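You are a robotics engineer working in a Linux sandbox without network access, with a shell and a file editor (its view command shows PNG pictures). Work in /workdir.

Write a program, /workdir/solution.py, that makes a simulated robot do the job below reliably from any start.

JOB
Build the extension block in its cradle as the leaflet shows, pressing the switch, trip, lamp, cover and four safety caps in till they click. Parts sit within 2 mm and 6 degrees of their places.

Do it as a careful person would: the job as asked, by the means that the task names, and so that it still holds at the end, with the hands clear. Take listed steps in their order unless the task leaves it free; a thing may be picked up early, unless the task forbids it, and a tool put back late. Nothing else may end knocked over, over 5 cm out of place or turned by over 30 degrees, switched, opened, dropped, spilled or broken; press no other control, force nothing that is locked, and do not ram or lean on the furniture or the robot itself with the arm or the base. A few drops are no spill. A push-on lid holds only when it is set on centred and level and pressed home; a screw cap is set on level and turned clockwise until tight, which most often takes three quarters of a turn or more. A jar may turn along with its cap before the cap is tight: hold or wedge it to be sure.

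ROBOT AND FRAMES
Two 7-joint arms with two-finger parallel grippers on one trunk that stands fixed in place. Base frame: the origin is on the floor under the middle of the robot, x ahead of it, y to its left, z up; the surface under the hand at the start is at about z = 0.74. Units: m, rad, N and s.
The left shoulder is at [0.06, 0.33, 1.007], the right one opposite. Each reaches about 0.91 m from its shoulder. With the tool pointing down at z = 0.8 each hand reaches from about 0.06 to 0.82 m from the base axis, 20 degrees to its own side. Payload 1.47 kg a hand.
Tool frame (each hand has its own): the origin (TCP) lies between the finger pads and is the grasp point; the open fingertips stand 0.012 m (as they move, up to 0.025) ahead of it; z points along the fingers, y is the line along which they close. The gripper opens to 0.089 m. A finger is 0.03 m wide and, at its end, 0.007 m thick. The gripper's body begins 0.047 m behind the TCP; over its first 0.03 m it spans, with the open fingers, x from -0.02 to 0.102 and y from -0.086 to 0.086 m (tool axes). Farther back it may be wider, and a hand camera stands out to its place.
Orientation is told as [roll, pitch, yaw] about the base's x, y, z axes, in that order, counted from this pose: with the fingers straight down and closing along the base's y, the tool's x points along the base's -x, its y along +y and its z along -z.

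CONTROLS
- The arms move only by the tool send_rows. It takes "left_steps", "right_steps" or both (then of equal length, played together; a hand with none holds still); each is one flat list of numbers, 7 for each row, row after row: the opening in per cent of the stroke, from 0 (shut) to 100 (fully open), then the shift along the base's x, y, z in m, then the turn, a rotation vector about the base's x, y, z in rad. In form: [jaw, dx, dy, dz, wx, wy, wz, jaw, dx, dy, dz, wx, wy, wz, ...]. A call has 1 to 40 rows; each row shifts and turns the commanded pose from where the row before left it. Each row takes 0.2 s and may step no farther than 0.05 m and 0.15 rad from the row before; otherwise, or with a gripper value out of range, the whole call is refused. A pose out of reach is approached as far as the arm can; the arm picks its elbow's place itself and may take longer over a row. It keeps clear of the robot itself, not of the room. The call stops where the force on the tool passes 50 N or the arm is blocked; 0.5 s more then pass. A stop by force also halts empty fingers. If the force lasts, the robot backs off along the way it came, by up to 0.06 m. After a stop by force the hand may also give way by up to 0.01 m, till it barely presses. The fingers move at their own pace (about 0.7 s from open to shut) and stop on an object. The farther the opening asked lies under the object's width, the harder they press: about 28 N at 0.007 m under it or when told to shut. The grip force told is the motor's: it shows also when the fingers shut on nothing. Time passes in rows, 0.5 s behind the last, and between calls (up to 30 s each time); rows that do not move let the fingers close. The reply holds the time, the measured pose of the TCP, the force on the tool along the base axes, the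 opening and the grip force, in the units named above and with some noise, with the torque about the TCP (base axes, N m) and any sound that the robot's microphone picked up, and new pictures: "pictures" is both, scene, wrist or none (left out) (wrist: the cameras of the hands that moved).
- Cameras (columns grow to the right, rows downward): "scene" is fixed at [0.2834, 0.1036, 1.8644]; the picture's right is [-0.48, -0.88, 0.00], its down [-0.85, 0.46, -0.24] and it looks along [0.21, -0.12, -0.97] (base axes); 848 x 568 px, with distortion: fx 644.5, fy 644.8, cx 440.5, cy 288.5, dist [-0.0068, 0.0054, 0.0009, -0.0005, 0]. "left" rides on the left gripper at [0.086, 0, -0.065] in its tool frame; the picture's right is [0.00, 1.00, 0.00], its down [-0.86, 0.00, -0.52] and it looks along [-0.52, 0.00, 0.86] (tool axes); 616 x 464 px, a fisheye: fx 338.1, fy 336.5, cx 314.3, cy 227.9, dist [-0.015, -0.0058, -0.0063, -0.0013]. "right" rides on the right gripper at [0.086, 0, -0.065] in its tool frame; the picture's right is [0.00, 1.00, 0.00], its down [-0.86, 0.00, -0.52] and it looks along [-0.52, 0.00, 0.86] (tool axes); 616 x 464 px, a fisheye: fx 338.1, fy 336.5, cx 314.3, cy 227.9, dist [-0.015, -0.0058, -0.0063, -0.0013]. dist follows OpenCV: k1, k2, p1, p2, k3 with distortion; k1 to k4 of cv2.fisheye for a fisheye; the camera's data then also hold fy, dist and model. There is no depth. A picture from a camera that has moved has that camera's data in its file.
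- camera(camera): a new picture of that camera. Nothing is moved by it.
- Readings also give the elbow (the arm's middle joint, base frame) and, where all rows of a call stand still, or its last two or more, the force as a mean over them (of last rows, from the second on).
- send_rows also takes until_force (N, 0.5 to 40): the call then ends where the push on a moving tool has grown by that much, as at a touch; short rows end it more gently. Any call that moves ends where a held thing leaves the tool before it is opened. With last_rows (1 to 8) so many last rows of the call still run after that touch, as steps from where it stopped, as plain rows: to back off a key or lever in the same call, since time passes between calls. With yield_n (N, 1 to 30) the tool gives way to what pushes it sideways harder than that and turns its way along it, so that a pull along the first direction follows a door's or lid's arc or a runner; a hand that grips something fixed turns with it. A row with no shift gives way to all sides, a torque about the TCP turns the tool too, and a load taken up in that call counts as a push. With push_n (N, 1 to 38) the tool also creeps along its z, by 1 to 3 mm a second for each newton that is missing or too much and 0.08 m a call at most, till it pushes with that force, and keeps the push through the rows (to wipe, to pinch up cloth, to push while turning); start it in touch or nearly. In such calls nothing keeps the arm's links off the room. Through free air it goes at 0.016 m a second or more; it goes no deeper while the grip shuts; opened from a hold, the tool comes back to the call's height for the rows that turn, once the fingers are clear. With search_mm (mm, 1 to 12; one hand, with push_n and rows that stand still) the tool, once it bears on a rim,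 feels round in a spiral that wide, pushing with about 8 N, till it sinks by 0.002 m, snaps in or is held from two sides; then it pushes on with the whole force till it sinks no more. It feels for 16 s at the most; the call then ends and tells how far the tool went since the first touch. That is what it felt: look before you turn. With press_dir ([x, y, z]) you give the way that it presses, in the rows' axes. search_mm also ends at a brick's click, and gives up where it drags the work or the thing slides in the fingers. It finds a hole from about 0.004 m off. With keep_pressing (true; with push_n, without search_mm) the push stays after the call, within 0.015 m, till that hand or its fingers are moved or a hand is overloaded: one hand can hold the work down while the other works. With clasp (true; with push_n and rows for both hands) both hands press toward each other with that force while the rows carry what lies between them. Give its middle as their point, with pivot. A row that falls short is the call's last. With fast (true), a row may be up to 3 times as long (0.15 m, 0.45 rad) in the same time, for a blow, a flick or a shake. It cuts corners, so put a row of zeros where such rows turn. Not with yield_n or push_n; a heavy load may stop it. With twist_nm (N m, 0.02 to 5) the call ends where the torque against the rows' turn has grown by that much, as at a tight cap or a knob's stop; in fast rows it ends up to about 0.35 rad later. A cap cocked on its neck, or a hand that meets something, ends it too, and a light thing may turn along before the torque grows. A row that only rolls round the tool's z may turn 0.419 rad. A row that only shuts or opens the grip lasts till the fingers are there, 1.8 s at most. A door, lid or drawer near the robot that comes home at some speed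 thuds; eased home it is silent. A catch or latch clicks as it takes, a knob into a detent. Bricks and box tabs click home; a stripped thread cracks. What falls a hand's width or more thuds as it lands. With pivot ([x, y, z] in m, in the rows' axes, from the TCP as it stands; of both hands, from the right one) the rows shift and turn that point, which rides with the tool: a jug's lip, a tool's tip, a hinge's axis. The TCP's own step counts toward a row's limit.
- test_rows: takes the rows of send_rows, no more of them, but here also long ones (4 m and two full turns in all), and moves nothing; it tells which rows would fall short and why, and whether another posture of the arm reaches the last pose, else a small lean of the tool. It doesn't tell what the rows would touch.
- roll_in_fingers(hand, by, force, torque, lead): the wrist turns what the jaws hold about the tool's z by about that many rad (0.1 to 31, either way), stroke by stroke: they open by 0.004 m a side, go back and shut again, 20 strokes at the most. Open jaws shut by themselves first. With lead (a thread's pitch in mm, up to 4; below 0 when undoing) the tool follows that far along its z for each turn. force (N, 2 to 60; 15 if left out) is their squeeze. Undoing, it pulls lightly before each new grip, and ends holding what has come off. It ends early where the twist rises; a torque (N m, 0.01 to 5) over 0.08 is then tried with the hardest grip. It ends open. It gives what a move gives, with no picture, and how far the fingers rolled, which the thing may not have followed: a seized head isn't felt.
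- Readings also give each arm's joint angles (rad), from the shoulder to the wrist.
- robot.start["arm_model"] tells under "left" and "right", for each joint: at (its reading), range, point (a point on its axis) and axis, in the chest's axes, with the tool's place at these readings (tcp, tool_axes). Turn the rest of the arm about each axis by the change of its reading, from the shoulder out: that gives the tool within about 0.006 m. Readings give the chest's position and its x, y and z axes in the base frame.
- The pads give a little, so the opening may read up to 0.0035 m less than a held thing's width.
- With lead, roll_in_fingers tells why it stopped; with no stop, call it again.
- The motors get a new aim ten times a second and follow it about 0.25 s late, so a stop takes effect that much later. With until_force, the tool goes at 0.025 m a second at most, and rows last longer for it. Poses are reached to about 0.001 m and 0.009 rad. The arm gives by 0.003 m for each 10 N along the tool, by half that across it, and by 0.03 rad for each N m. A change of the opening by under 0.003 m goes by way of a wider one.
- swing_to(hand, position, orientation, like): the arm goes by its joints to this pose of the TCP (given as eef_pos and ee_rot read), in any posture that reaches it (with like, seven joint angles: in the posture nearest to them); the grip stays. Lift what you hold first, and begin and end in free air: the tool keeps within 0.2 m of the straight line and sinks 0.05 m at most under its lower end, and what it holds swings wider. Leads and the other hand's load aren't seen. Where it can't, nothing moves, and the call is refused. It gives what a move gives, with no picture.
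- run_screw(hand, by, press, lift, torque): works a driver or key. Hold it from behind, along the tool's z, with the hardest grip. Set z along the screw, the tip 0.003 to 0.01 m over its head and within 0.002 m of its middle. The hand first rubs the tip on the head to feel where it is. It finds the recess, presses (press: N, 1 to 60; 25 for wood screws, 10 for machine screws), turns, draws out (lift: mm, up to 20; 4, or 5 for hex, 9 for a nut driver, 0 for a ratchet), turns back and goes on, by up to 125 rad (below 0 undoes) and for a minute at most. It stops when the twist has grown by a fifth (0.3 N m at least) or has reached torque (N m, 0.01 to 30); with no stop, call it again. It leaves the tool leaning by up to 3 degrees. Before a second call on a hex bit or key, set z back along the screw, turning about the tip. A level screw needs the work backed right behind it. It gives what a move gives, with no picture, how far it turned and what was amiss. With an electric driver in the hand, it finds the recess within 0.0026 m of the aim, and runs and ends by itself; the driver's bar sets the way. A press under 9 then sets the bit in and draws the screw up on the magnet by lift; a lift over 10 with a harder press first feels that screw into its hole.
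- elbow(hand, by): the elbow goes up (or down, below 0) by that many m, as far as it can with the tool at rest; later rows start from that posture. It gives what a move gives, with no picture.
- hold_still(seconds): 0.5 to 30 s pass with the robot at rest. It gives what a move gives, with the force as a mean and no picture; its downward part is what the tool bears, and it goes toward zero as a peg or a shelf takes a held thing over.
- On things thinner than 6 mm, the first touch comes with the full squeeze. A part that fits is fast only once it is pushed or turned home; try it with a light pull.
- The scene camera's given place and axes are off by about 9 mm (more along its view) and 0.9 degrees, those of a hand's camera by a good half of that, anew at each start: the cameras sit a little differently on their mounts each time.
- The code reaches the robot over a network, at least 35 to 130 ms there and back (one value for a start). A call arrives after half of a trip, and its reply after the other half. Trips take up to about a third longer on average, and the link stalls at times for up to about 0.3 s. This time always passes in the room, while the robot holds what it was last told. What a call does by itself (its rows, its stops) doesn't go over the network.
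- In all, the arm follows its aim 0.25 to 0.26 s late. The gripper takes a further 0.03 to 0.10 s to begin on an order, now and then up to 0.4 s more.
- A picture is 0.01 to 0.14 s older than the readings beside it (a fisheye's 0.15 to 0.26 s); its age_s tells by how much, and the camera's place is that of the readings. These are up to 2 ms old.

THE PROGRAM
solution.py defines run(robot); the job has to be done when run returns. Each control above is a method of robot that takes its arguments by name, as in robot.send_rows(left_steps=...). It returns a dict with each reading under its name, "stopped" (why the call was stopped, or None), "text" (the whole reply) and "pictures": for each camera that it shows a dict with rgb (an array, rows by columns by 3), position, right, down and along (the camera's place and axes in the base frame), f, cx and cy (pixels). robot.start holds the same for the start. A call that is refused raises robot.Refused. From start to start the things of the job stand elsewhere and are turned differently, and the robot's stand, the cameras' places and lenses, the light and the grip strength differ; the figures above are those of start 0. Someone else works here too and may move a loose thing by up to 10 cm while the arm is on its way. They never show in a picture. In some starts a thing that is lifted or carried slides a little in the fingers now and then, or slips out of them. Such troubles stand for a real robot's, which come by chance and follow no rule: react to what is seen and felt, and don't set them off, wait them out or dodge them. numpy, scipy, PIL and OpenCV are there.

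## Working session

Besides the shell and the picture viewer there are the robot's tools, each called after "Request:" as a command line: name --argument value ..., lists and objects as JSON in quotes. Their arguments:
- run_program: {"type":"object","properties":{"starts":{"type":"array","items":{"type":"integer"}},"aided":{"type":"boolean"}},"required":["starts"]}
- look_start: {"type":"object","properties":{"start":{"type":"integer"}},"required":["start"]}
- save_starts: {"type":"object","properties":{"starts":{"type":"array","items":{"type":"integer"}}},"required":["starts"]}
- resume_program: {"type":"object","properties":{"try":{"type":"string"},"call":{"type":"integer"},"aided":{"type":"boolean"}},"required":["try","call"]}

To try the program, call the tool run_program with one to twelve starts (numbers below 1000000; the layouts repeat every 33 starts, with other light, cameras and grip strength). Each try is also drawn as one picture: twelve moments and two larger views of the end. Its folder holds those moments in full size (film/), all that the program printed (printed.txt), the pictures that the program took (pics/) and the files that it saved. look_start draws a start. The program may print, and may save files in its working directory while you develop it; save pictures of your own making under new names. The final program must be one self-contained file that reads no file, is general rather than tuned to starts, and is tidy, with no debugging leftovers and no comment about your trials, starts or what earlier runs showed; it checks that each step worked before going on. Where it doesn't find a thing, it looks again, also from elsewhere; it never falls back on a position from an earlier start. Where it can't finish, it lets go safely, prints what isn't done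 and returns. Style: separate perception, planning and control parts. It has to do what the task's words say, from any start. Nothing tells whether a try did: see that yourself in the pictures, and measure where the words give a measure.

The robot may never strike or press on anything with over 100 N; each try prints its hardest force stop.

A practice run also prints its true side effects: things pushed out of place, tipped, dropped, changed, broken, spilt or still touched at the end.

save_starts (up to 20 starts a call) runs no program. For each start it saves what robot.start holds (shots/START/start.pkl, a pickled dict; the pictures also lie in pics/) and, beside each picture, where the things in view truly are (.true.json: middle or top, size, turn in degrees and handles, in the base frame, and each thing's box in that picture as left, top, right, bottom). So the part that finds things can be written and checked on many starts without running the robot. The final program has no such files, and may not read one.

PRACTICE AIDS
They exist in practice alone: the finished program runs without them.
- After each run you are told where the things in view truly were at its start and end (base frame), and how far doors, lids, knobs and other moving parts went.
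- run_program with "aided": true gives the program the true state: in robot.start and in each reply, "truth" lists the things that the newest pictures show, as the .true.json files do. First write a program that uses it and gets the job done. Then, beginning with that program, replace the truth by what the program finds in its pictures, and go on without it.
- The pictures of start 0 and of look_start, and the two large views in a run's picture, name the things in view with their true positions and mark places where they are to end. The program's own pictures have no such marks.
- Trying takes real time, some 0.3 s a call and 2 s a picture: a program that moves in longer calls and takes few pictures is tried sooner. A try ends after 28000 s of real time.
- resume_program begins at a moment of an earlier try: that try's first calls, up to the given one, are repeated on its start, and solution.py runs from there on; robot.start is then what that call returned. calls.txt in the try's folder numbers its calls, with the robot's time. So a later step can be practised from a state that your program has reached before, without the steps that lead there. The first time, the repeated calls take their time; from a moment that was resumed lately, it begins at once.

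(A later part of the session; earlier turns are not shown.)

```bash
cd /workdir && cat src/10_geometry.py src/20_models.py src/25_kinds.py
```

```text
"""Builds the extension block in its cradle, in the order of the leaflet.

Perception  fits models of the shell and the parts to the colours and edges in the hand cameras' pictures.
Planning    chooses hands, grasps and routes, with a hand-over or a stop on the mat for a part that lies badly.
Control     moves the hands, feels each part into its seat, and listens for the latches.
The job     ties these together: it checks each step, and looks and tries again after a setback.
"""

import collections
import functools
import itertools
import math

import cv2
import numpy as np
from scipy.spatial import ConvexHull
from scipy.spatial.transform import Rotation

cv2.setNumThreads(1)

# ======================================================================================
# Geometry: poses (4 x 4 matrices) and shapes made of convex solids
# ======================================================================================

MM = 0.001
X, Y, Z = np.eye(3)


def pose_of(rotation=None, position=(0, 0, 0)):
    pose = np.eye(4)
    if rotation is not None:
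        pose[:3, :3] = rotation
    pose[:3, 3] = position
    return pose


def turn(vector):
    """Rotation matrix of a rotation vector."""
    return cv2.Rodrigues(np.asarray(vector, float))[0]


def turn_between(start, end):
    """Rotation vector (outer axes) that takes the attitude of one pose to another's."""
    return Rotation.from_matrix(end[:3, :3] @ start[:3, :3].T).as_rotvec()


def inverse(pose):
    return pose_of(pose[:3, :3].T, -pose[:3, 3] @ pose[:3, :3])


def apply(pose, points):
    return points @ pose[:3, :3].T + pose[:3, 3]


def about(point, rotation):
    """The motion that turns about a point."""
    return pose_of(rotation, point - rotation @ point)


def apply_all(poses, points):
    """The points (one set, or one for each pose) under each of many poses."""
    return points @ np.swapaxes(poses[:, :3, :3], 1, 2) + poses[:, None, :3, 3]


def turned_copies(poses, count):
    """Each pose turned about the z axis in `count` even steps."""
    turns = np.array([pose_of(turn(Z * 2 * np.pi * k / count)) for k in range(count)])
    return (turns[:, None] @ poses).reshape(-1, 4, 4)


def backed(tools, distance):
    """Tool poses drawn back along their own z."""
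    return shifted(tools, -distance * tools[..., :3, 2])


def shifted(pose, shift):
    moved = pose.copy()
    moved[..., :3, 3] += shift
    return moved


def nudged(pose, step):
    """The pose shifted by step[:3] and turned about its own origin by step[3:]."""
    return pose_of(turn(step[3:]) @ pose[:3, :3], pose[:3, 3] + step[:3])


def step_between(start, end):
    return np.r_[end[:3, 3] - start[:3, 3], turn_between(start, end)]


def line(start, goal, step):
    """Poses along a straight move, at most `step` apart and near enough in angle for a row."""
    way = step_between(start, goal)
    count = int(max(1, np.ceil(norm(way[:3]) / step), np.ceil(norm(way[3:]) / 0.13)))
    return [nudged(start, way * (k + 1) / count) for k in range(count)]


def norm(vectors):
    return np.sqrt(np.sum(np.square(vectors), axis=-1))


def unit(vectors):
    return vectors / np.maximum(norm(vectors), 1e-12)[..., None]


def perpendicular(direction):
    return unit(np.cross(direction, np.eye(3)[np.argmin(np.abs(direction))]))


def shortest_turn(start, end):
    """Smallest rotation that takes one unit vector to another."""
    axis = np.cross(start, end)
    angle = np.arctan2(norm(axis), start @ end)
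    return turn(angle * (unit(axis) if norm(axis) > 1e-9 else perpendicular(start)))


class Solid:
    """A convex solid of one colour; its corners are given in millimetres."""

    def __init__(self, colour, corners):
        self.colour = colour
        self.corners = np.asarray(corners, float) * MM
        hull = ConvexHull(self.corners)
        alike = hull.equations[:, :3] @ hull.equations[:, :3].T > 1 - 1e-7
        first, face_of = np.unique(alike.argmax(axis=1), return_inverse=True)
        self.planes = hull.equations[first]
        self.edges = [(*self.corners[np.delete(hull.simplices[a], k)], face_of[a], face_of[b])
                      for a, neighbours in enumerate(hull.neighbors)
                      for k, b in enumerate(neighbours) if face_of[a] < face_of[b]]

    def covers(self, points):
        """Which points lie over or under the solid's bounding box."""
        return ((points[..., :2] > self.corners[:, :2].min(axis=0))
                & (points[..., :2] < self.corners[:, :2].max(axis=0))).all(axis=-1)

    def skin(self, pitch):
        """Rows of (point, normal, area), spread evenly over the faces."""
        rows = []
        for plane in self.planes:
            face = self.corners[np.abs(self.corners @ plane[:3] + plane[3]) < 1e-6]
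            along = unit(face[1:] - face[0])[np.argmin(norm(face[1:] - face[0]))]
            axes = np.array([along, np.cross(plane[:3], along)])
            flat = (face - face[0]) @ axes.T
            low, size = flat.min(axis=0), np.ptp(flat, axis=0)
            counts = np.ceil(size / pitch - 0.01).astype(int).clip(1)
            grid = np.array(list(itertools.product(*[(np.arange(n) + 0.5) / n for n in counts])))
            points = face[0] + (low + grid * size) @ axes
            for point in points[(points @ self.planes[:, :3].T + self.planes[:, 3]).max(axis=1) < 1e-6]:
                rows.append([*point, *plane[:3], np.prod(size / counts)])
        return np.array(rows)


def box(colour, x, y, z, taper=(0, 0)):
    """A box; a plain number is a centred size, a pair a range. The top may be drawn in."""
    x, y = [(-s / 2, s / 2) if np.isscalar(s) else s for s in (x, y)]
    return Solid(colour, [(x[i] + (1 - 2 * i) * k * taper[0], y[j] + (1 - 2 * j) * k * taper[1], z[k])
                          for i, j, k in itertools.product((0, 1), repeat=3)])


def rod(colour, profile, at=(0, 0), sides=20, axis="z"):
    """A round solid from (height, diameter) pairs along the z or x axis."""
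    angles = (np.arange(sides) + 0.5) * 2 * np.pi / sides
    scale = 1 / (1 + np.cos(np.pi / sides))
    corners = np.array([(at[0] + d * scale * np.cos(a), at[1] + d * scale * np.sin(a), h)
                        for h, d in profile for a in angles])
    return Solid(colour, corners if axis == "z" else corners[:, [2, 0, 1]])


class Shape:
    """A union of solids, sampled along its edges and over its skin."""

    def __init__(self, solids, pitch=2.5):
        self.solids = solids
        self.pitch = pitch * MM
        self.planes = np.vstack([s.planes for s in solids])
        self.first_plane = np.cumsum([0] + [len(s.planes) for s in solids[:-1]])
        self.corners = np.vstack([s.corners for s in solids])
        self.low, self.high = self.corners.min(axis=0), self.corners.max(axis=0)
        self.radius = norm(self.corners).max()
        self.middle, self.size = (self.low + self.high) / 2, self.high - self.low
        self.colours = sorted({s.colour for s in solids})
        self._sample_edges()
        self._sample_skin()
        self.cloud = np.vstack([self.corners, self.edge_points, self.skin_points])

    def _sample_edges(self):
        points, tangents, faces = [], [], []
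        for solid, first in zip(self.solids, self.first_plane):
            for start, end, a, b in solid.edges:
                count = max(1, round(norm(end - start) / self.pitch))
                for share in (np.arange(count) + 0.5) / count:
                    points.append(start + share * (end - start))
                    tangents.append(unit(end - start))
                    faces.append((first + a, first + b))
        points, tangents, faces = np.array(points), np.array(tangents), np.array(faces)
        normals = self.planes[faces, :3]
        angles = (np.arange(24) + 0.5) * np.pi / 12
        ring = (np.cos(angles)[:, None] * normals[:, None, 0]
                + np.sin(angles)[:, None] * np.cross(tangents, normals[:, 0])[:, None])
        free = np.array([self.distance(points + 0.05 * MM * ring[:, k]) > 0 for k in range(len(angles))]).T
        crease = (free.sum(axis=1) >= 3) & (free.sum(axis=1) != len(angles) // 2)
        smooth = np.sum(normals[:, 0] * normals[:, 1], axis=1) > 0.84
        keep = crease | (smooth & (free.sum(axis=1) >= len(angles) // 2))
        self.edge_points, self.edge_tangents = points[keep], tangents[keep]
        self.edge_normals, self.edge_smooth = normals[keep], smooth[keep]
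        self.edge_outward = unit(np.sum(ring * free[..., None], axis=1))[keep]

    def _sample_skin(self):
        skins = [s.skin(self.pitch) for s in self.solids]
        colours = np.concatenate([[s.colour] * len(skin) for s, skin in zip(self.solids, skins)])
        skin = np.vstack(skins)
        keep = self.distance(skin[:, :3] + 0.02 * MM * skin[:, 3:6]) > 0
        self.skin_points, self.skin_normals, self.skin_areas = skin[keep, :3], skin[keep, 3:6], skin[keep, 6]
        self.skin_colours = colours[keep]

    def distance(self, points):
        """Signed distance of points from the shape (never too large)."""
        heights = points @ self.planes[:, :3].T + self.planes[:, 3]
        return np.maximum.reduceat(heights, self.first_plane, axis=1).min(axis=1)

    def crosses(self, eye, points, until=1.0):
        """Whether the line from the eye to each point (`until` times as far) meets the shape."""
        height = (self.planes[:, :3] @ eye + self.planes[:, 3]).astype(np.float32)
        rate = (points - eye).astype(np.float32) @ self.planes[:, :3].T.astype(np.float32)
        rate[rate == 0] = 1e-12
        share = -height / rate
        enters = np.maximum.reduceat(np.where(rate < 0, share, 0), self.first_plane, axis=1)
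        leaves = np.minimum.reduceat(np.where(rate > 0, share, until), self.first_plane, axis=1)
        return (np.maximum(enters, 0) < np.minimum(leaves, until)).any(axis=1)


# ======================================================================================
# What the things look like (millimetres, z up from each thing's foot)
# ======================================================================================

(MAT, WOOD, PAD, BLUE, BLACK, SLATE, GREY, WHITE,
 ORANGE, BRASS, YELLOW, RED, GREEN, HOLE, NOT_GROUND) = range(15)
VIVID = [ORANGE, BRASS, YELLOW, RED, GREEN]
BOTH = (-1, 1)


def pocket(x, y, length, width, top, wall=1.9):
    """The four chamfered walls of a pocket in the lower shell."""
    signs = np.array([(-1, -1), (1, -1), (1, 1), (-1, 1), (-1, -1)])
    outer = np.array([x, y]) + signs * np.array([length, width]) / 2
    inner = outer - signs * wall
    return [Solid(BLUE, [(*ring[k], z) for k in (i, i + 1)
                         for ring, z in ((outer, FLOOR), (outer, top), (inner, FLOOR), (inner, top - 1.75))])
            for i in range(4)]


FLOOR = 2.5
OUTLETS = (-22, 18, 58, 98)
SHELL = Shape(
    [box(BLUE, 264, 58, (0, FLOOR)), box(BLUE, (129.5, 132), 58, (0, 15)), box(BLUE, (-132, -129.5), 58, (0, 3.8))]
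    + [box(BLUE, 264, sorted((26.5 * s, 29 * s)), (0, 15)) for s in BOTH]
    + [box(BLUE, (-132, -129.5), sorted((8.3 * s, 29 * s)), (0, 15)) for s in BOTH]
    + [box(BLUE, (x - 6, x + 6), sorted((24.1 * s, 26.1 * s)), (FLOOR, 19)) for s in BOTH for x in (-104, 122)]
    + pocket(-112.9, 0, 18.4, 28.6, 6) + pocket(-87, 0, 24.6, 34.6, 7.2) + pocket(-57, -11, 20.6, 22.6, 7.2)
    + [rod(BLUE, [(FLOOR, 14.9), (10.1, 14.9)], at=(-57, 14))]
    + [wall for s in BOTH for wall in pocket(38, 9.5 * s, 160.5, 7.35, 9.7)]
    + [wall for s in BOTH for x in OUTLETS for wall in pocket(x, 19.5 * s, 18.8, 9.25, 9.1)], pitch=5)
SHELL_BULK = Shape([box(BLUE, 264, 58, (0, 15))], pitch=6)

# The board with the cradle and the holders, in the frame of the shell that lies in it.
TABLE_TOP, BOARD_THICKNESS = 0.74, 9
BOARD = Shape(
    [box(WOOD, 780, (-56, 179), (-BOARD_THICKNESS, 0)), box(PAD, 184, (62, 140), (-1, 0.2)),
     rod(WOOD, [(0, 21), (8, 21)], at=(-345, 42), sides=12), box(WOOD, (-245.5, -225.5), (-39.5, -6.5), (0, 4))]
    + [box(WOOD, (x - 13, x + 13), (y - 17, y + 17), (0, 12))
       for x, y in ((205, -23), (271, -23), (337, -23), (205, 42))]
    + [box(WOOD, sorted((34 * s, 50 * s)), sorted((y + 1.9 * t, y + 7 * t)), (0, 5))
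       for s in BOTH for t in BOTH for y in (80, 122)]
    + [box(WOOD, sorted((x * s, 142.4 * s)), sorted((y * t, 39.3 * t)), (0, 6.5))
       for s in BOTH for t in BOTH for x, y in ((132.4, 14), (113, 29.4))], pitch=6)

BOARD_TOP = TABLE_TOP + BOARD_THICKNESS * MM
BOARD_SLAB, BOARD_PAD = BOARD.solids[:2]

# The leaflet on its stand, from the middle of its lower edge.
LEAFLET = Shape([Solid(WHITE, [(210 * s, y, z) for s in BOTH for y, z in ((0, 0), (0, 6), (147, 261), (160, 0))])],
                pitch=30)
LEAFLET_FOOT = Shape([Solid(WHITE, [(210 * s, y, z) for s in BOTH for y, z in ((0, 0), (0, 6), (14, 30), (15, 0))]),
                      box(MAT, 420, (-20, 0), (0, 0.1))], pitch=8)

RAIL = Shape([box(BRASS, 155.6, 3.3, (0, 11.2))]
             + [box(BRASS, (x - 5, x + 5), sorted((1.5 * s, 3 * s)), (7.9, 14))
                for x in (-60, -20, 20, 60) for s in BOTH], pitch=3)
TERMINAL = Shape([box(WHITE, 14.1, 24, (0, 12.9))]
                 + [rod(BRASS, [(12.9, 3.9), (14, 3.9)], at=(3 * s, 5 * t), sides=12) for s in BOTH for t in BOTH]
                 + [rod(HOLE, [(-7.15, 3.4), (7.15, 3.4)], at=(5 * s, 5.9), sides=12, axis="x") for s in BOTH], pitch=2)
ENTRY = Shape([box(SLATE, 3.25, 15, (0, 17.4)), rod(HOLE, [(-4.35, 7.6), (4.35, 7.6)], at=(0, 8.6), sides=12, axis="x")]
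              + [box(SLATE, sorted((1.625 * s, 4.25 * s)), 21.6, (0, 17.4)) for s in BOTH], pitch=2)
SWITCH = Shape([box(BLACK, 19.6, 29.6, (0, 24.7)), box(RED, 17.3, 26.3, (24.7, 29.7)),
                box(RED, 17.3, 26.3, (29.7, 31.7), taper=(2.2, 2.2))])
TRIP = Shape([box(BLACK, 15.6, 17.6, (0, 24.5)), rod(YELLOW, [(24.5, 9.1), (30.6, 9.1), (32, 6)], sides=16)], pitch=2)
LAMP = Shape([rod(GREEN, [(0, 9.2), (24.7, 9.2)], sides=16),
              rod(GREEN, [(24.7, 7.5), (29.2, 7.5), (31.4, 4.3)], sides=16)], pitch=2)
INSERT = Shape([box(GREY, 34.1, 45.2, (15.1, 24.5)), box(GREY, 29.2, 39.4, (24.5, 27.9))]
               + [box(GREY, 13.8, sorted((17.4 * s, 21.8 * s)), (0, 15.1)) for s in BOTH]
               + [rod(HOLE, [(15, 6.4), (28, 6.4)], at=(0, 9.5 * s), sides=12) for s in BOTH], pitch=3)
CAP = Shape([rod(ORANGE, [(11.6, 29.8), (12.7, 29.8)], sides=28), box(ORANGE, 6.8, 23.8, (12.7, 25))]
            + [rod(ORANGE, [(0, 2.4), (1.5, 4.2), (11.6, 4.2)], at=(0, 9.4 * s), sides=12) for s in BOTH], pitch=2)
COVER = Shape([box(WHITE, x, 58.4, (13.6, 15.6))
               for x in ((-132.2, -95.9), (-78.1, -37.1), (-6.9, 2.9), (33.1, 42.9), (73.1, 82.9), (113.1, 132.2))]
              + [box(WHITE, x, sorted((y * s, 29.2 * s)), (z, 15.6)) for s in BOTH
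                 for x, y, z in ((264.4, 20.1, 13.6), ((-95.9, -78.1), 13.35, 13.6), (264.4, 26.7, 0))]
              + [box(WHITE, sorted((129.7 * s, 132.2 * s)), 58.4, (0, 15.6)) for s in BOTH]
              + [rod(HOLE, [(13.5, d), (15.7, d)], at=(-57, y), sides=12) for y, d in ((14, 8.3), (-11, 9.6))], pitch=5)

# One finger: y outward from the face of its pad, z back from its tip (negative).
FINGER = Shape([box(BLACK, 29.2, (0.2, 2.3), (-37.9, -0.2)), box(BLACK, 31.4, (2.3, 7.35), (-39, -1.3)),
                box(BLACK, 16.5, (7.35, 13.8), (-36, -10.3))], pitch=2)
# The room that a finger needs, with the last of its way in.
FINGER_BULK = Shape([box(BLACK, 29.2, (-2, 2.3), (-37.9, -0.2)), FINGER.solids[1],
                     box(BLACK, 16.5, (7.35, 14), (-36, -6.4))], pitch=3)
KNUCKLE = Shape([Solid(BLACK, [(x * s, y, z) for s in BOTH for x, y, z in (
    (14, 2, -38), (14, 15, -36), (12, 38, -52), (8, 60, -64), (8, 60, -92), (14, 2, -70))])], pitch=8)
# The gripper's body with its camera and plug, and the wrist behind it, in the tool frame.
PALM = Shape([Solid(WHITE, [(x * s, y * t, z) for s in BOTH for t in BOTH
                            for x, y, z in ((21, 45, -47), (30, 52, -65), (38, 52, -100), (38, 42, -150))]),
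              Solid(BLACK, [(x, 15 * s, z) for s in BOTH
                            for x, z in ((72, -76), (98, -65), (110, -92), (84, -104))]),
              Solid(BLACK, [(x, 6 * s, z) for s in BOTH for x, z in ((30, -112), (30, -132), (80, -80), (80, -104))]),
              box(BLACK, (-58, -30), 46, (-130, -82)), rod(WHITE, [(-290, 96), (-150, 84)], sides=8)], pitch=10)


def fingertip_lead(opening):
    """How far the linkage puts the fingertips ahead of the tool's origin at an opening."""
    return np.sqrt(0.055 ** 2 - (opening / 2 - 0.009) ** 2) - 0.0299


def finger_poses(opening):
    """The two fingers' poses in the tool frame."""
    return [pose_of(np.diag([s, s, 1.0]), (0, s * opening / 2, fingertip_lead(opening))) for s in BOTH]


def jaws(tool, opening):
    """The moving bodies of a gripper at a pose."""
    return [(shape, tool @ pose) for shape in (FINGER, KNUCKLE) for pose in finger_poses(opening)]


def gripper(tool, opening):
    return jaws(tool, opening) + [(PALM, tool)]


# ======================================================================================
# The parts of the job, in the leaflet's order, and where they belong in the shell
# ======================================================================================


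class Kind:
    """One sort of part: its shape, the ways in which it can lie, and its seats."""

    DIRECTIONS = unit(np.array([p for p in itertools.product(range(-4, 5), repeat=3) if np.abs(p).max() == 4], float))
    INSIDE, AROUND = 96, 24

    def __init__(self, name, shape, seats=(), tips=(), symmetry=2, reversible=False, clicks=False, press_at=(0,)):
        self.name, self.shape, self.clicks = name, shape, clicks
        self.press_points = np.array([(x * MM, 0, shape.high[2]) for x in press_at])
        self.seats = [pose_of(position=np.array(seat) * MM) for seat in seats]
        self.round, self.slender = symmetry > 2, shape.size[0] > 8 * shape.size[1:].max()
        self.twins = np.array([about(shape.middle, turn(Z * 2 * np.pi * k / symmetry) @ turn(X * np.pi * flip))
                               for flip in range(1 + reversible) for k in range(symmetry)])
        self.lookalikes = [about(shape.middle, rotation) for rotation in Rotation.create_group("O").as_matrix()
                           if (np.abs(np.abs(rotation) @ shape.size / shape.size - 1) < 0.25).all()]
        self.rests = np.array([self._rest(np.radians([*tip, 0])) for tip in ((0, 0), *tips)])

    def _rest(self, tip):
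        """The part on the level z = 0, tipped about like that, with its middle over the origin."""
        faces = ConvexHull(self.shape.corners).equations
        face = faces[np.argmin(faces[:, :3] @ turn(tip)[2])]
        rotation = shortest_turn(turn(tip) @ face[:3], -Z) @ turn(tip)
        return pose_of(rotation, [*(-rotation @ self.shape.middle)[:2], -face[3]])

    def aspects(self):
        """For each of many directions: points over what is seen and round it, their colours, and the area."""
        return [np.array(column) for column in zip(*map(self._aspect, self.DIRECTIONS))]

    def _aspect(self, direction):
        shape = self.shape
        seen = np.flatnonzero(shape.skin_normals @ direction > 0.01)
        seen = seen[~shape.crosses(direction, shape.skin_points[seen] + 0.05 * MM * shape.skin_normals[seen])]
        seen = seen[np.argsort(shape.skin_colours[seen] + 0.618 * seen % 1)]
        sums = np.cumsum(shape.skin_areas[seen] * (shape.skin_normals[seen] @ direction))
        seen = seen[np.searchsorted(sums, (np.arange(self.INSIDE) + 0.5) / self.INSIDE * sums[-1])]
        axes = np.array([perpendicular(direction), np.cross(direction, perpendicular(direction))])
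        hull = shape.corners[ConvexHull(shape.corners @ axes.T).vertices]
        sides = np.roll(hull, -1, axis=0) - hull
        ends = np.cumsum(norm(sides @ axes.T))
        places = (np.arange(self.AROUND) + 0.5) / self.AROUND * ends[-1]
        side = np.searchsorted(ends, places)
        around = hull[side] + sides[side] * (1 - (ends[side] - places) / norm(sides[side] @ axes.T))[:, None]
        around += 0.004 * unit(np.cross(sides[side], direction))
        return (np.vstack([shape.skin_points[seen], around]).astype(np.float32),
                np.r_[shape.skin_colours[seen], np.full(self.AROUND, shape.solids[0].colour)], sums[-1])

    def centre(self, pose):
        return apply(pose, self.shape.middle)

    def nearest_rest(self, pose):
        """The part lying over the origin in the way that is nearest to a pose."""
        rests = (self.rests[:, None] @ self.twins).reshape(-1, 4, 4)
        rest = rests[np.argmax(rests[:, 2, :3] @ pose[2, :3])]
        rotation = shortest_turn(pose[:3, :3] @ rest[2, :3], Z) @ pose[:3, :3]
        return pose_of(rotation, self.centre(rest) - rotation @ self.shape.middle)

    def overlaps(self, pose, other):
        local = apply(inverse(pose), self.centre(other)) - self.shape.middle
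        return (np.abs(local) < self.shape.size / 2 + 0.005).all()

    def nearest_twin(self, pose, goal):
        """Of the poses that cannot be told from the given one, the nearest to a goal."""
        twins = pose @ self.twins
        return twins[np.argmax(np.sum(twins[:, :3, :3] * goal[:3, :3], axis=(1, 2)))]

    def offset(self, pose, goal):
        """Distance and angle between two poses of the part, its symmetry allowed for."""
        likeness = (np.sum(self.nearest_twin(pose, goal)[:3, :3] * goal[:3, :3]) - 1) / 2
        angle = np.arccos(np.clip(pose[:3, 2] @ goal[:3, 2] if self.round else likeness, -1, 1))
        return norm(self.centre(pose) - self.centre(goal)), angle


class Part:
    """A part at a pose."""

    def __init__(self, kind, pose):
        self.kind, self.pose = kind, pose

    @property
    def body(self):
        return self.kind.shape, self.pose

    @property
    def centre(self):
        return self.kind.centre(self.pose)


SHELL_KIND = Kind("shell", SHELL_BULK)
LEAFLET_KIND = Kind("leaflet", LEAFLET_FOOT, symmetry=1)
COVER_KIND = Kind("cover", COVER, [(0, 0, 15)], ((90, 0), (-90, 0), (180, 0)),
                  symmetry=1, clicks=True, press_at=(-115, 122))
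ANY_SIDE = ((90, 0), (0, 90), (180, 0))
KINDS = [
    Kind("contact rail", RAIL, [(38, 9.5 * s, FLOOR) for s in BOTH], ((80, 0), (180, 0))),
    Kind("terminal block", TERMINAL, [(-113, 0, FLOOR)], ANY_SIDE),
    Kind("cord entry", ENTRY, [(-130.75, 0, 3.8)], ANY_SIDE[:2], reversible=True),
    Kind("switch", SWITCH, [(-87, 0, FLOOR)], ANY_SIDE, clicks=True),
    Kind("trip", TRIP, [(-57, -11, FLOOR)], ANY_SIDE[:2], clicks=True),
    Kind("lamp", LAMP, [(-57, 14, FLOOR)], ((0, 90),), symmetry=12, clicks=True),
    Kind("outlet insert", INSERT, [(x, 0, FLOOR) for x in OUTLETS], ((90, 0), (0, 55), (180, 0))),
    COVER_KIND,
    Kind("safety cap", CAP, [(x, 0, 21.5) for x in OUTLETS], ((0, 39), (0, 132), (102, 0), (180, 0)), clicks=True),
]
```

```bash
cd /workdir && cat src/30_view.py src/35_colour.py src/40_fit.py
```

```text
# ======================================================================================
# Perception: pictures, and fitting shapes to their edges
# ======================================================================================

NOMINAL_MOUNT = pose_of(turn([-0.4257, -0.4255, 1.5276]), (0.0863, 0, -0.0646))


def sample(image, pixels):
    """Bilinear samples of an image at an array of (column, row) places."""
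    flat = pixels.reshape(-1, 2).astype(np.float32)
    count = len(flat)
    flat = np.resize(flat, (count // 1024 + 1, 1024, 2))
    values = cv2.remap(image, flat, None, cv2.INTER_LINEAR, borderMode=cv2.BORDER_REPLICATE)
    return values.reshape(-1, *image.shape[2:])[:count].reshape(*pixels.shape[:-1], *image.shape[2:])


class Lens:
    """The equidistant fisheye model of a hand camera."""

    def __init__(self, picture):
        self.focal = np.array([picture["f"], picture.get("fy", picture["f"])], np.float32)
        self.centre = np.array([picture["cx"], picture["cy"]], np.float32)
        self.terms = np.array([*picture["dist"][3::-1], 1.0], np.float32)
        self.size = np.array(picture["rgb"].shape[1::-1])

    def project(self, points):
        off_axis = np.hypot(points[..., 0], points[..., 1]) + 1e-12
        angle = np.minimum(np.arctan2(off_axis, points[..., 2]), 1.3)
        return points[..., :2] * (angle * np.polyval(self.terms, angle ** 2) / off_axis)[..., None] \
            * self.focal + self.centre

    def rays(self, pixels):
        flat = (pixels - self.centre) / self.focal
        bent = norm(flat) + 1e-12
        angle = bent
        for _ in range(6):
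            angle = bent / np.polyval(self.terms, angle ** 2)
        return np.concatenate([flat * (np.sin(angle) / bent)[..., None], np.cos(angle)[..., None]], axis=-1)

    def covers(self, pixels, margin=3):
        inside = ((pixels > margin) & (pixels < self.size - 1 - margin)).all(axis=-1)
        return inside & (norm((pixels - self.centre) / self.focal) < 0.96)


class View:
    """One picture of a hand camera, with the tool's pose and opening at that moment."""

    def __init__(self, picture, tool, opening, mount):
        self.lens = Lens(picture)
        self.rgb = np.asarray(picture["rgb"], np.uint8)
        self.smooth = cv2.GaussianBlur(np.log(self.rgb + np.float32(20)), (0, 0), 0.6)
        self.tool, self.opening = tool, opening
        self.set_mount(mount)

    def set_mount(self, mount):
        self.camera = self.tool @ mount
        self.eye = self.camera[:3, 3]

    def project(self, points):
        camera = self.camera.astype(points.dtype)
        return self.lens.project((points - camera[:3, 3]) @ camera[:3, :3])

    def rays(self, pixels):
        return self.lens.rays(pixels) @ self.camera[:3, :3].T

    def on_level(self, rays, height):
        """Where rays meet a level plane."""
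        return self.eye + rays * ((height - self.eye[2]) / np.minimum(rays[..., 2:], -1e-3))

    def fingers(self):
        return [(FINGER, self.tool @ pose) for pose in finger_poses(self.opening)]

    def hidden(self, points, blockers):
        """Which points lie behind one of the (shape, pose) blockers."""
        hidden = np.zeros(len(points), bool)
        sights = unit(points - self.eye)
        for shape, pose in blockers:
            towards = apply(pose, shape.middle) - self.eye
            near = np.flatnonzero((sights @ towards) ** 2 > towards @ towards - shape.size @ shape.size / 4)
            if len(near):
                back = inverse(pose)
                hidden[near] |= shape.crosses(apply(back, self.eye), apply(back, points[near]))
        return hidden


class Edges:
    """The edges of a posed shape that one view shows, and how far the picture's edges lie off."""

    def __init__(self, view, shape, pose, blockers=(), outline_only=False):
        self.view, self.shape = view, shape
        eye = apply(inverse(pose), view.eye)
        sights = unit(eye - shape.edge_points)
        facing = np.einsum("nkj,nj->nk", shape.edge_normals, sights) > 0
        rim = facing[:, 0] != facing[:, 1]
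        keep = rim if outline_only else np.where(shape.edge_smooth, rim, facing.any(axis=1))
        keep = keep & (norm(np.cross(sights, shape.edge_tangents)) > 0.3)
        keep &= view.lens.covers(view.project(apply(pose, shape.edge_points)))
        index = np.flatnonzero(keep)
        if outline_only:
            aside = unit(np.cross(sights[index], shape.edge_tangents[index]))
            aside *= np.sign(np.sum(aside * shape.edge_normals[index].sum(axis=1), axis=1))[:, None]
            index = index[~shape.crosses(eye, shape.edge_points[index] + 0.6 * MM * aside, until=9.0)]
        else:
            index = index[~shape.crosses(eye, shape.edge_points[index] + 0.1 * MM * shape.edge_outward[index])]
        self.index = index[~view.hidden(apply(pose, shape.edge_points[index]), blockers)]

    def keep(self, wanted):
        self.index = self.index[wanted]

    def locate(self, pose):
        """Places the edges in the picture. `rates` tells pixels outward per metre of shift."""
        shape, index, view = self.shape, self.index, self.view
        self.points = apply(pose, shape.edge_points[index])
        pixels = view.project(self.points + 1e-4 * np.vstack([np.zeros(3), np.eye(3)])[:, None])
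        self.pixels = pixels[0]
        slopes = (pixels[1:] - pixels[0]) / 1e-4
        self.along = unit(np.einsum("jnk,nj->nk", slopes, shape.edge_tangents[index] @ pose[:3, :3].T))
        across = self.along[:, ::-1] * (1, -1)
        rates = np.einsum("jnk,nk->nj", slopes, across)
        outward = shape.edge_normals[index].sum(axis=1) @ pose[:3, :3].T
        signs = np.where(np.sum(rates * outward, axis=1) < 0, -1.0, 1.0)[:, None]
        self.across, self.rates = across * signs, rates * signs

    def _profiles(self, image, offsets):
        lines = self.pixels[:, None] + offsets[:, None] * self.across[:, None]
        sides = np.array([-1.2, 0, 1.2])[:, None, None, None] * self.along[:, None]
        return sample(image, lines + sides).mean(axis=0)

    def match_outline(self, likeness, reach):
        """Finds where a map of the shape's colours falls off, within `reach` pixels."""
        band = 4
        offsets = np.arange(-reach - band, reach + band + 1.0)
        sums = np.cumsum(self._profiles(likeness, offsets), axis=1)
        inside = (sums[:, band:-band] - sums[:, :-2 * band]) / band
        outside = (sums[:, 2 * band:] - sums[:, band:-band]) / band
        places = offsets[band:-band] + 0.5
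        self._choose(np.maximum(inside - outside, 0), places, reach)
        self.weights = np.clip((self.strengths - 0.15) / 0.4, 0, 1)

    def match_contrast(self, reach):
        """Finds the nearest clear change of colour, within `reach` pixels."""
        offsets = np.arange(-reach - 1, reach + 1.01, 0.5)
        profiles = self._profiles(self.view.smooth, offsets)
        self._choose(norm(profiles[:, 2:] - profiles[:, :-2]), offsets[1:-1], 0.8 * reach)
        self.weights = np.clip((self.strengths - 0.015) / 0.06, 0, 1)

    def _choose(self, response, places, spread):
        middle = response[:, 1:-1]
        peaks = (middle >= response[:, :-2]) & (middle > response[:, 2:])
        best = np.argmax(peaks * np.sqrt(middle) * np.exp(-0.5 * (places[1:-1] / spread) ** 2), axis=1)
        rows = np.arange(len(best))
        before, peak, after = (response[rows, best + k] for k in range(3))
        bend = np.minimum(before - 2 * peak + after, -1e-9)
        self.misses = places[best + 1] + (places[1] - places[0]) * np.clip(0.5 * (before - after) / bend, -1, 1)
        self.strengths = peak * peaks[rows, best]

    def found(self, tolerance):
        """For each edge point, from 0 to 1: how surely the picture shows it in place."""
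        return self.weights * np.exp(-(self.misses / tolerance) ** 2)

    def slopes(self, centre):
        """Change of each edge's place per shift of the shape and turn about the centre."""
        return np.hstack([self.rates, np.cross(self.points - centre, self.rates)])


def robust_solve(slopes, misses, weights, scale, stiffness, pull=0.0):
    """Least squares that ignores outliers, with a spring of that stiffness towards `pull`."""
    step = np.zeros(slopes.shape[1])
    spring = stiffness @ (step + pull)
    for width in (3 * scale, 1.5 * scale, scale, scale):
        share = weights / (1 + ((misses - slopes @ step) / width) ** 2) ** 2 / scale ** 2
        step = np.linalg.solve(slopes.T @ (slopes * share[:, None]) + stiffness, slopes.T @ (share * misses) + spring)
    return step


def turned_spring(stiffness, frame):
    """A spring that is given in the axes of a frame."""
    axes = np.kron(np.eye(2), frame[:3, :3])
    return axes @ stiffness @ axes.T


def stiffness_of(shift, angle):
    """Spring for a pose that is known to about that shift and angle (numbers or triples)."""
    return np.diag(1 / np.r_[np.broadcast_to(shift, 3), np.broadcast_to(angle, 3)] ** 2)


# ======================================================================================
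# Perception: what each pixel's colour speaks for
# ======================================================================================

# Each colour lit, shaded and with a sheen: means and spreads of 100 log of red/green, blue/green and brightness.
PALETTE = {
    MAT: [(-19, -11, 461, 3, 3, 20), (-17, -11, 425, 4, 4, 25)],
    WOOD: [(13, -23, 468, 3, 4, 19), (15, -25, 420, 8, 6, 26)],
    PAD: [(0, -1, 420, 3, 3, 16)],
    BLUE: [(-31, 32, 442, 6, 4, 31), (-34, 33, 411, 10, 7, 29)],
    BLACK: [(4, -5, 405, 5, 6, 18), (3, -7, 376, 6, 5, 23)],
    SLATE: [(-2, 1, 472, 3, 2, 15), (0, -2, 406, 5, 5, 37)],
    GREY: [(-2, 1, 499, 2, 2, 20), (0, -2, 454, 5, 4, 29)],
    WHITE: [(1, -4, 535, 2, 3, 17), (3, -7, 478, 5, 5, 29)],
    ORANGE: [(53, -62, 471, 5, 11, 20), (56, -73, 445, 6, 10, 22), (36, -24, 495, 7, 12, 22)],
    BRASS: [(19, -49, 490, 5, 9, 18), (21, -53, 433, 7, 15, 27)],
    YELLOW: [(22, -97, 470, 5, 28, 23), (24, -91, 434, 6, 29, 30)],
    RED: [(86, -10, 457, 15, 4, 18), (81, -12, 415, 18, 4, 23), (48, -3, 470, 12, 4, 28)],
    GREEN: [(-74, -47, 470, 11, 5, 18), (-56, -45, 407, 23, 7, 30)],
    HOLE: [(-2, 1, 428, 4, 3, 37), (5, -8, 361, 7, 8, 36)],
}


def balanced_colours(view):
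    """Planes of each pixel's hues and brightness, less the cast that the mat and the board show."""
    colours = view.smooth @ (np.array([[3, 0, 1], [-3, -3, 1], [0, 3, 1]], np.float32) * 100 / 3)
    means, spreads = np.split(np.array([PALETTE[MAT][0], PALETTE[WOOD][0]], np.float32), 2, axis=1)
    misses, cast = colours[::6, ::6].reshape(-1, 1, 3) - means, np.zeros(3, np.float32)
    for width in (3, 2, 1.5):
        weights = np.exp(-0.5 * norm((misses - cast) / spreads / width) ** 2)[..., None] / spreads ** 2 + 1e-12
        cast = np.sum(weights * misses, axis=(0, 1)) / weights.sum(axis=(0, 1))
    return cv2.split(colours - cast)


def colour_density(planes, colour):
    """How common each pixel's look is for a colour; 1 is as common as for a thing of any colour."""
    density = 0
    for look in PALETTE[colour]:
        squared = sum(np.square(plane - mean) / (5 * spread ** 2)
                      for plane, mean, spread in zip(planes, look, look[3:]))
        density += 33000 / math.prod(look[3:]) / np.square(np.square(1 + squared))
    return density


class Evidence:
    """For each pixel of a view and each colour: from -1 (the ground shows) to 1 (that colour does).

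    It is 0 where the view is blocked by the hand, the board's edge or a thing that is known already."""

    def __init__(self, view, shell=None):
        self.view, self.shell, self.blockers = view, shell, []
        coarse = np.mgrid[:view.lens.size[0]:2, :view.lens.size[1]:2].T + 0.5
        self.rays = view.rays(coarse).astype(np.float32)
        colours = balanced_colours(view)
        mat, wood = colour_density(colours, MAT), colour_density(colours, WOOD)
        ground = mat + wood
        if shell is not None:
            level = apply(inverse(shell), view.on_level(self.rays, shell[2, 3]))
            self.board = self._grown(BOARD_SLAB.covers(level), 0)
            ground += colour_density(colours, PAD) * self._grown(BOARD_PAD.covers(level), 3)
            ground += colour_density(colours, BLUE) * self._grown(self._outline(SHELL_BULK, shell), 5)
        self.maps = np.zeros((NOT_GROUND + 1, *ground.shape), np.int8)
        self.maps[MAT] = 100 * (ground - 1) / (ground + 1)
        self.maps[NOT_GROUND] = -self.maps[MAT]
        self.maps[WOOD] = 100 * (wood - mat) / (wood + mat + 1)
        for colour in range(BLUE, NOT_GROUND):
            density = colour_density(colours, colour)
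            self.maps[colour] = 100 * (density - ground - 0.5) / (density + ground + 1)
        self.open = self._grown(view.lens.covers(coarse), 0)
        self.blank(jaws(view.tool, view.opening), 3)

    def _outline(self, shape, pose):
        return self.view.hidden(self.view.eye + self.rays.reshape(-1, 3), [(shape, pose)]).reshape(self.rays.shape[:2])

    def _grown(self, coarse, margin):
        fine = cv2.resize(coarse.astype(np.uint8), self.view.lens.size.tolist(), interpolation=cv2.INTER_NEAREST)
        return cv2.dilate(fine, np.ones((2 * margin + 1, 2 * margin + 1), np.uint8)) > 0

    def blank(self, bodies, margin=2):
        """Rules out where known things show, save where a vivid thing of another colour lies before them."""
        vivid = self.maps[VIVID].max(axis=0).astype(np.int16)
        for shape, pose in bodies:
            foreign = (vivid > 60) & (vivid - self.maps[shape.colours].max(axis=0) > 80)
            foreign = cv2.dilate(cv2.erode(foreign.astype(np.uint8), np.ones((3, 3))), np.ones((9, 9))) > 0
            self.open &= foreign | ~self._grown(self._outline(shape, pose), margin)
        self.maps *= self.open

    def at(self, points, colours):
        """The evidence at the places where points are seen, and whether those are open to view."""
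        pixels = np.clip(self.view.project(points) + 0.5, 0, self.view.lens.size - 1).astype(int)
        column, row = np.moveaxis(pixels, -1, 0)
        open_to_view = self.open[row, column]
        if self.shell is not None:
            low = self.board[row, column] & (points[..., 2] < self.shell[2, 3])
            open_to_view[low] &= BOARD_SLAB.covers(apply(inverse(self.shell), points[low]))
        return self.maps[colours, row, column] * open_to_view / np.float32(100), open_to_view

    def likeness(self, shape):
        """A map from 0 to 1 of the colours of a shape."""
        return self.maps[shape.colours].max(axis=0) / np.float32(200) + np.float32(0.5)


# ======================================================================================
# Perception: exact poses
# ======================================================================================

FREE = stiffness_of(0.01, 0.3)
LEVEL = stiffness_of((0.02, 0.02, 1e-4), (1e-3, 1e-3, 0.5))
PLANAR = stiffness_of((0.02, 0.02, 1e-6), (1e-5, 1e-5, 0.1))
UNROLLED = stiffness_of(0.01, (0.01, 0.3, 0.3))
IN_HAND = stiffness_of((0.002, 0.0006, 0.002), (0.02, 0.06, 0.02))
NEAR_SEAT = stiffness_of(0.0015, 0.06)
COARSE_TO_FINE = (9, 6, 4, 2.5, 2, 1.5)
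FINE = (3, 2, 1.5, 1.5)
EDGE_SHARE = 0.15
SIGHT_RANGE = 0.42


def matched_edges(sight, shape, pose, reach, outline=False):
    """A shape's edges in one sight, matched by colour from afar or by contrast from near."""
    outline = outline or reach > 3
    edges = Edges(sight.view, shape, pose, sight.blockers, outline)
    edges.keep(sight.at(apply(pose, shape.edge_points[edges.index]), MAT)[1])
    edges.locate(pose)
    if outline:
        edges.match_outline(sight.likeness(shape), reach)
    else:
        edges.match_contrast(reach)
    return edges


def refine(sights, shape, pose, stiffness, reaches=COARSE_TO_FINE):
    """Fits a pose to the edges in the sights; a spring ties it to where it began."""
    centred = pose_of(position=shape.middle)
    start = pose = pose @ centred
    for reach in reaches:
        matches = [matched_edges(sight, shape, pose @ inverse(centred), reach) for sight in sights]
        slopes = np.vstack([edges.slopes(pose[:3, 3]) for edges in matches])
        misses = np.concatenate([edges.misses for edges in matches])
        weights = EDGE_SHARE * np.concatenate([edges.weights for edges in matches])
        step = robust_solve(slopes, misses, weights, max(0.5, reach / 4), stiffness, step_between(pose, start))
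        pose = nudged(pose, step)
    return pose @ inverse(centred)


def coverage(sights, kind, poses, stride=1):
    """For each pose: the pixels that speak for it less those against, and all its pixels in view."""
    points, colours, areas = kind.aspects
    points, colours, inside = points[:, ::stride], colours[:, ::stride], kind.INSIDE // stride
    poses = poses.astype(np.float32)
    net, seen = np.zeros((2, len(poses)))
    centres = apply_all(poses, kind.shape.middle[None])[:, 0]
    for sight in sights:
        view = sight.view
        ways = view.eye - centres
        near = np.flatnonzero((-ways @ view.camera[:3, 2] > 0.6 * norm(ways) - kind.shape.radius)
                              & (norm(ways) < SIGHT_RANGE + kind.shape.radius))
        aspect = np.argmax((ways[near, None] @ poses[near, :3, :3])[:, 0] @ kind.DIRECTIONS.T, axis=1)
        evidence, open_to_view = sight.at(apply_all(poses[near], points[aspect]), colours[aspect])
        pixels = areas[aspect] * (view.lens.focal[0] / norm(ways[near])) ** 2
        net[near] += pixels * (evidence[:, :inside].mean(axis=1) - evidence[:, inside:].clip(0).mean(axis=1))
        seen[near] += pixels * open_to_view[:, :inside].mean(axis=1)
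    return net, seen


class Sighting(Part):
    """A pose of a part, with how well the sights bear it out."""

    def __init__(self, sights, kind, pose):
        super().__init__(kind, pose)
        (net,), (self.seen,) = coverage(sights, kind, pose[None])
        self.fill = net / max(self.seen, 1)
        outline, self.rim = self._support([matched_edges(s, kind.shape, pose, 3, outline=True) for s in sights], 2.5)
        creases, self.sharp = self._support([matched_edges(s, kind.shape, pose, 2) for s in sights], 1.0)
        self.edges = 8 * outline + 12 * creases
        self.merit = net + self.edges

    def _support(self, matches, tolerance):
        """The length in pixels of the edges that were found in place, and their share."""
        lengths = np.concatenate([self.kind.shape.pitch * norm(edges.rates) for edges in matches])
        found = lengths @ np.concatenate([edges.found(tolerance) for edges in matches])
        return found, found / (lengths.sum() + 10)

    def rank(self):
        return self.merit

    @property
    def quality(self):
        return self.rim * self.sharp * np.clip(self.fill / 0.45, 0, 1) * self.seen / (self.seen + 400)

    @property
    def traced(self):
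        """From 0 to 2: how much of its outline and creases shows, which holds in the shade too."""
        return self.rim + self.sharp

    @property
    def trust(self):
        """Above 1 for a thing that is really there."""
        return min(self.seen / 200, self.fill / 0.15, self.rim / 0.3, self.sharp / 0.3, self.traced / 0.9)


def calibrate(views, shell):
    """Fits a hand camera's mount, and the shell's pose, to views of the shell and the fingers."""
    mount, start = NOMINAL_MOUNT, shell
    sights = [Evidence(view) for view in views]
    wobbles = np.zeros((len(views), 6))
    springs = [stiffness_of(0.01, 0.015), stiffness_of((0.05, 0.05, 3e-4), (1e-4, 1e-4, 0.1))]
    springs = np.diag(np.concatenate([np.diag(s) for s in springs + [stiffness_of(3e-4, 0.002)] * len(views)]))
    for reach in (30, 20, 12, 8, 4, 2.5, 2, 1.5, 1.5):
        slopes, matches = [], []
        for k, sight in enumerate(sights):
            view = sight.view
            view.set_mount(mount)
            to_tool = np.kron(np.eye(2), view.tool[:3, :3])
            for _, pose in view.fingers() if reach < 3 else ():
                matches.append(Edges(view, FINGER, pose))
                matches[-1].locate(pose)
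                matches[-1].match_contrast(reach)
                slopes.append(np.pad(-matches[-1].slopes(view.eye) @ to_tool, ((0, 0), (0, len(springs) - 6))))
            view.set_mount(inverse(view.tool) @ nudged(view.camera, wobbles[k]))
            matches.append(matched_edges(sight, SHELL, shell, reach))
            by_camera = -matches[-1].slopes(view.eye)
            slopes.append(np.hstack([by_camera @ to_tool, matches[-1].slopes(shell[:3, 3]),
                                     np.kron(np.eye(len(views))[k], by_camera)]))
        misses, weights = np.concatenate([e.misses for e in matches]), np.concatenate([e.weights for e in matches])
        pull = np.r_[step_between(mount, NOMINAL_MOUNT), step_between(shell, start), -wobbles.ravel()]
        step = robust_solve(np.vstack(slopes), misses, 0.1 * weights, max(0.5, reach / 4), springs, pull)
        mount, shell = nudged(mount, step[:6]), nudged(shell, step[6:12])
        wobbles += step[12:].reshape(-1, 6)
    return mount, shell, np.mean(np.abs(misses[weights > 0.5]) < 0.7)
```

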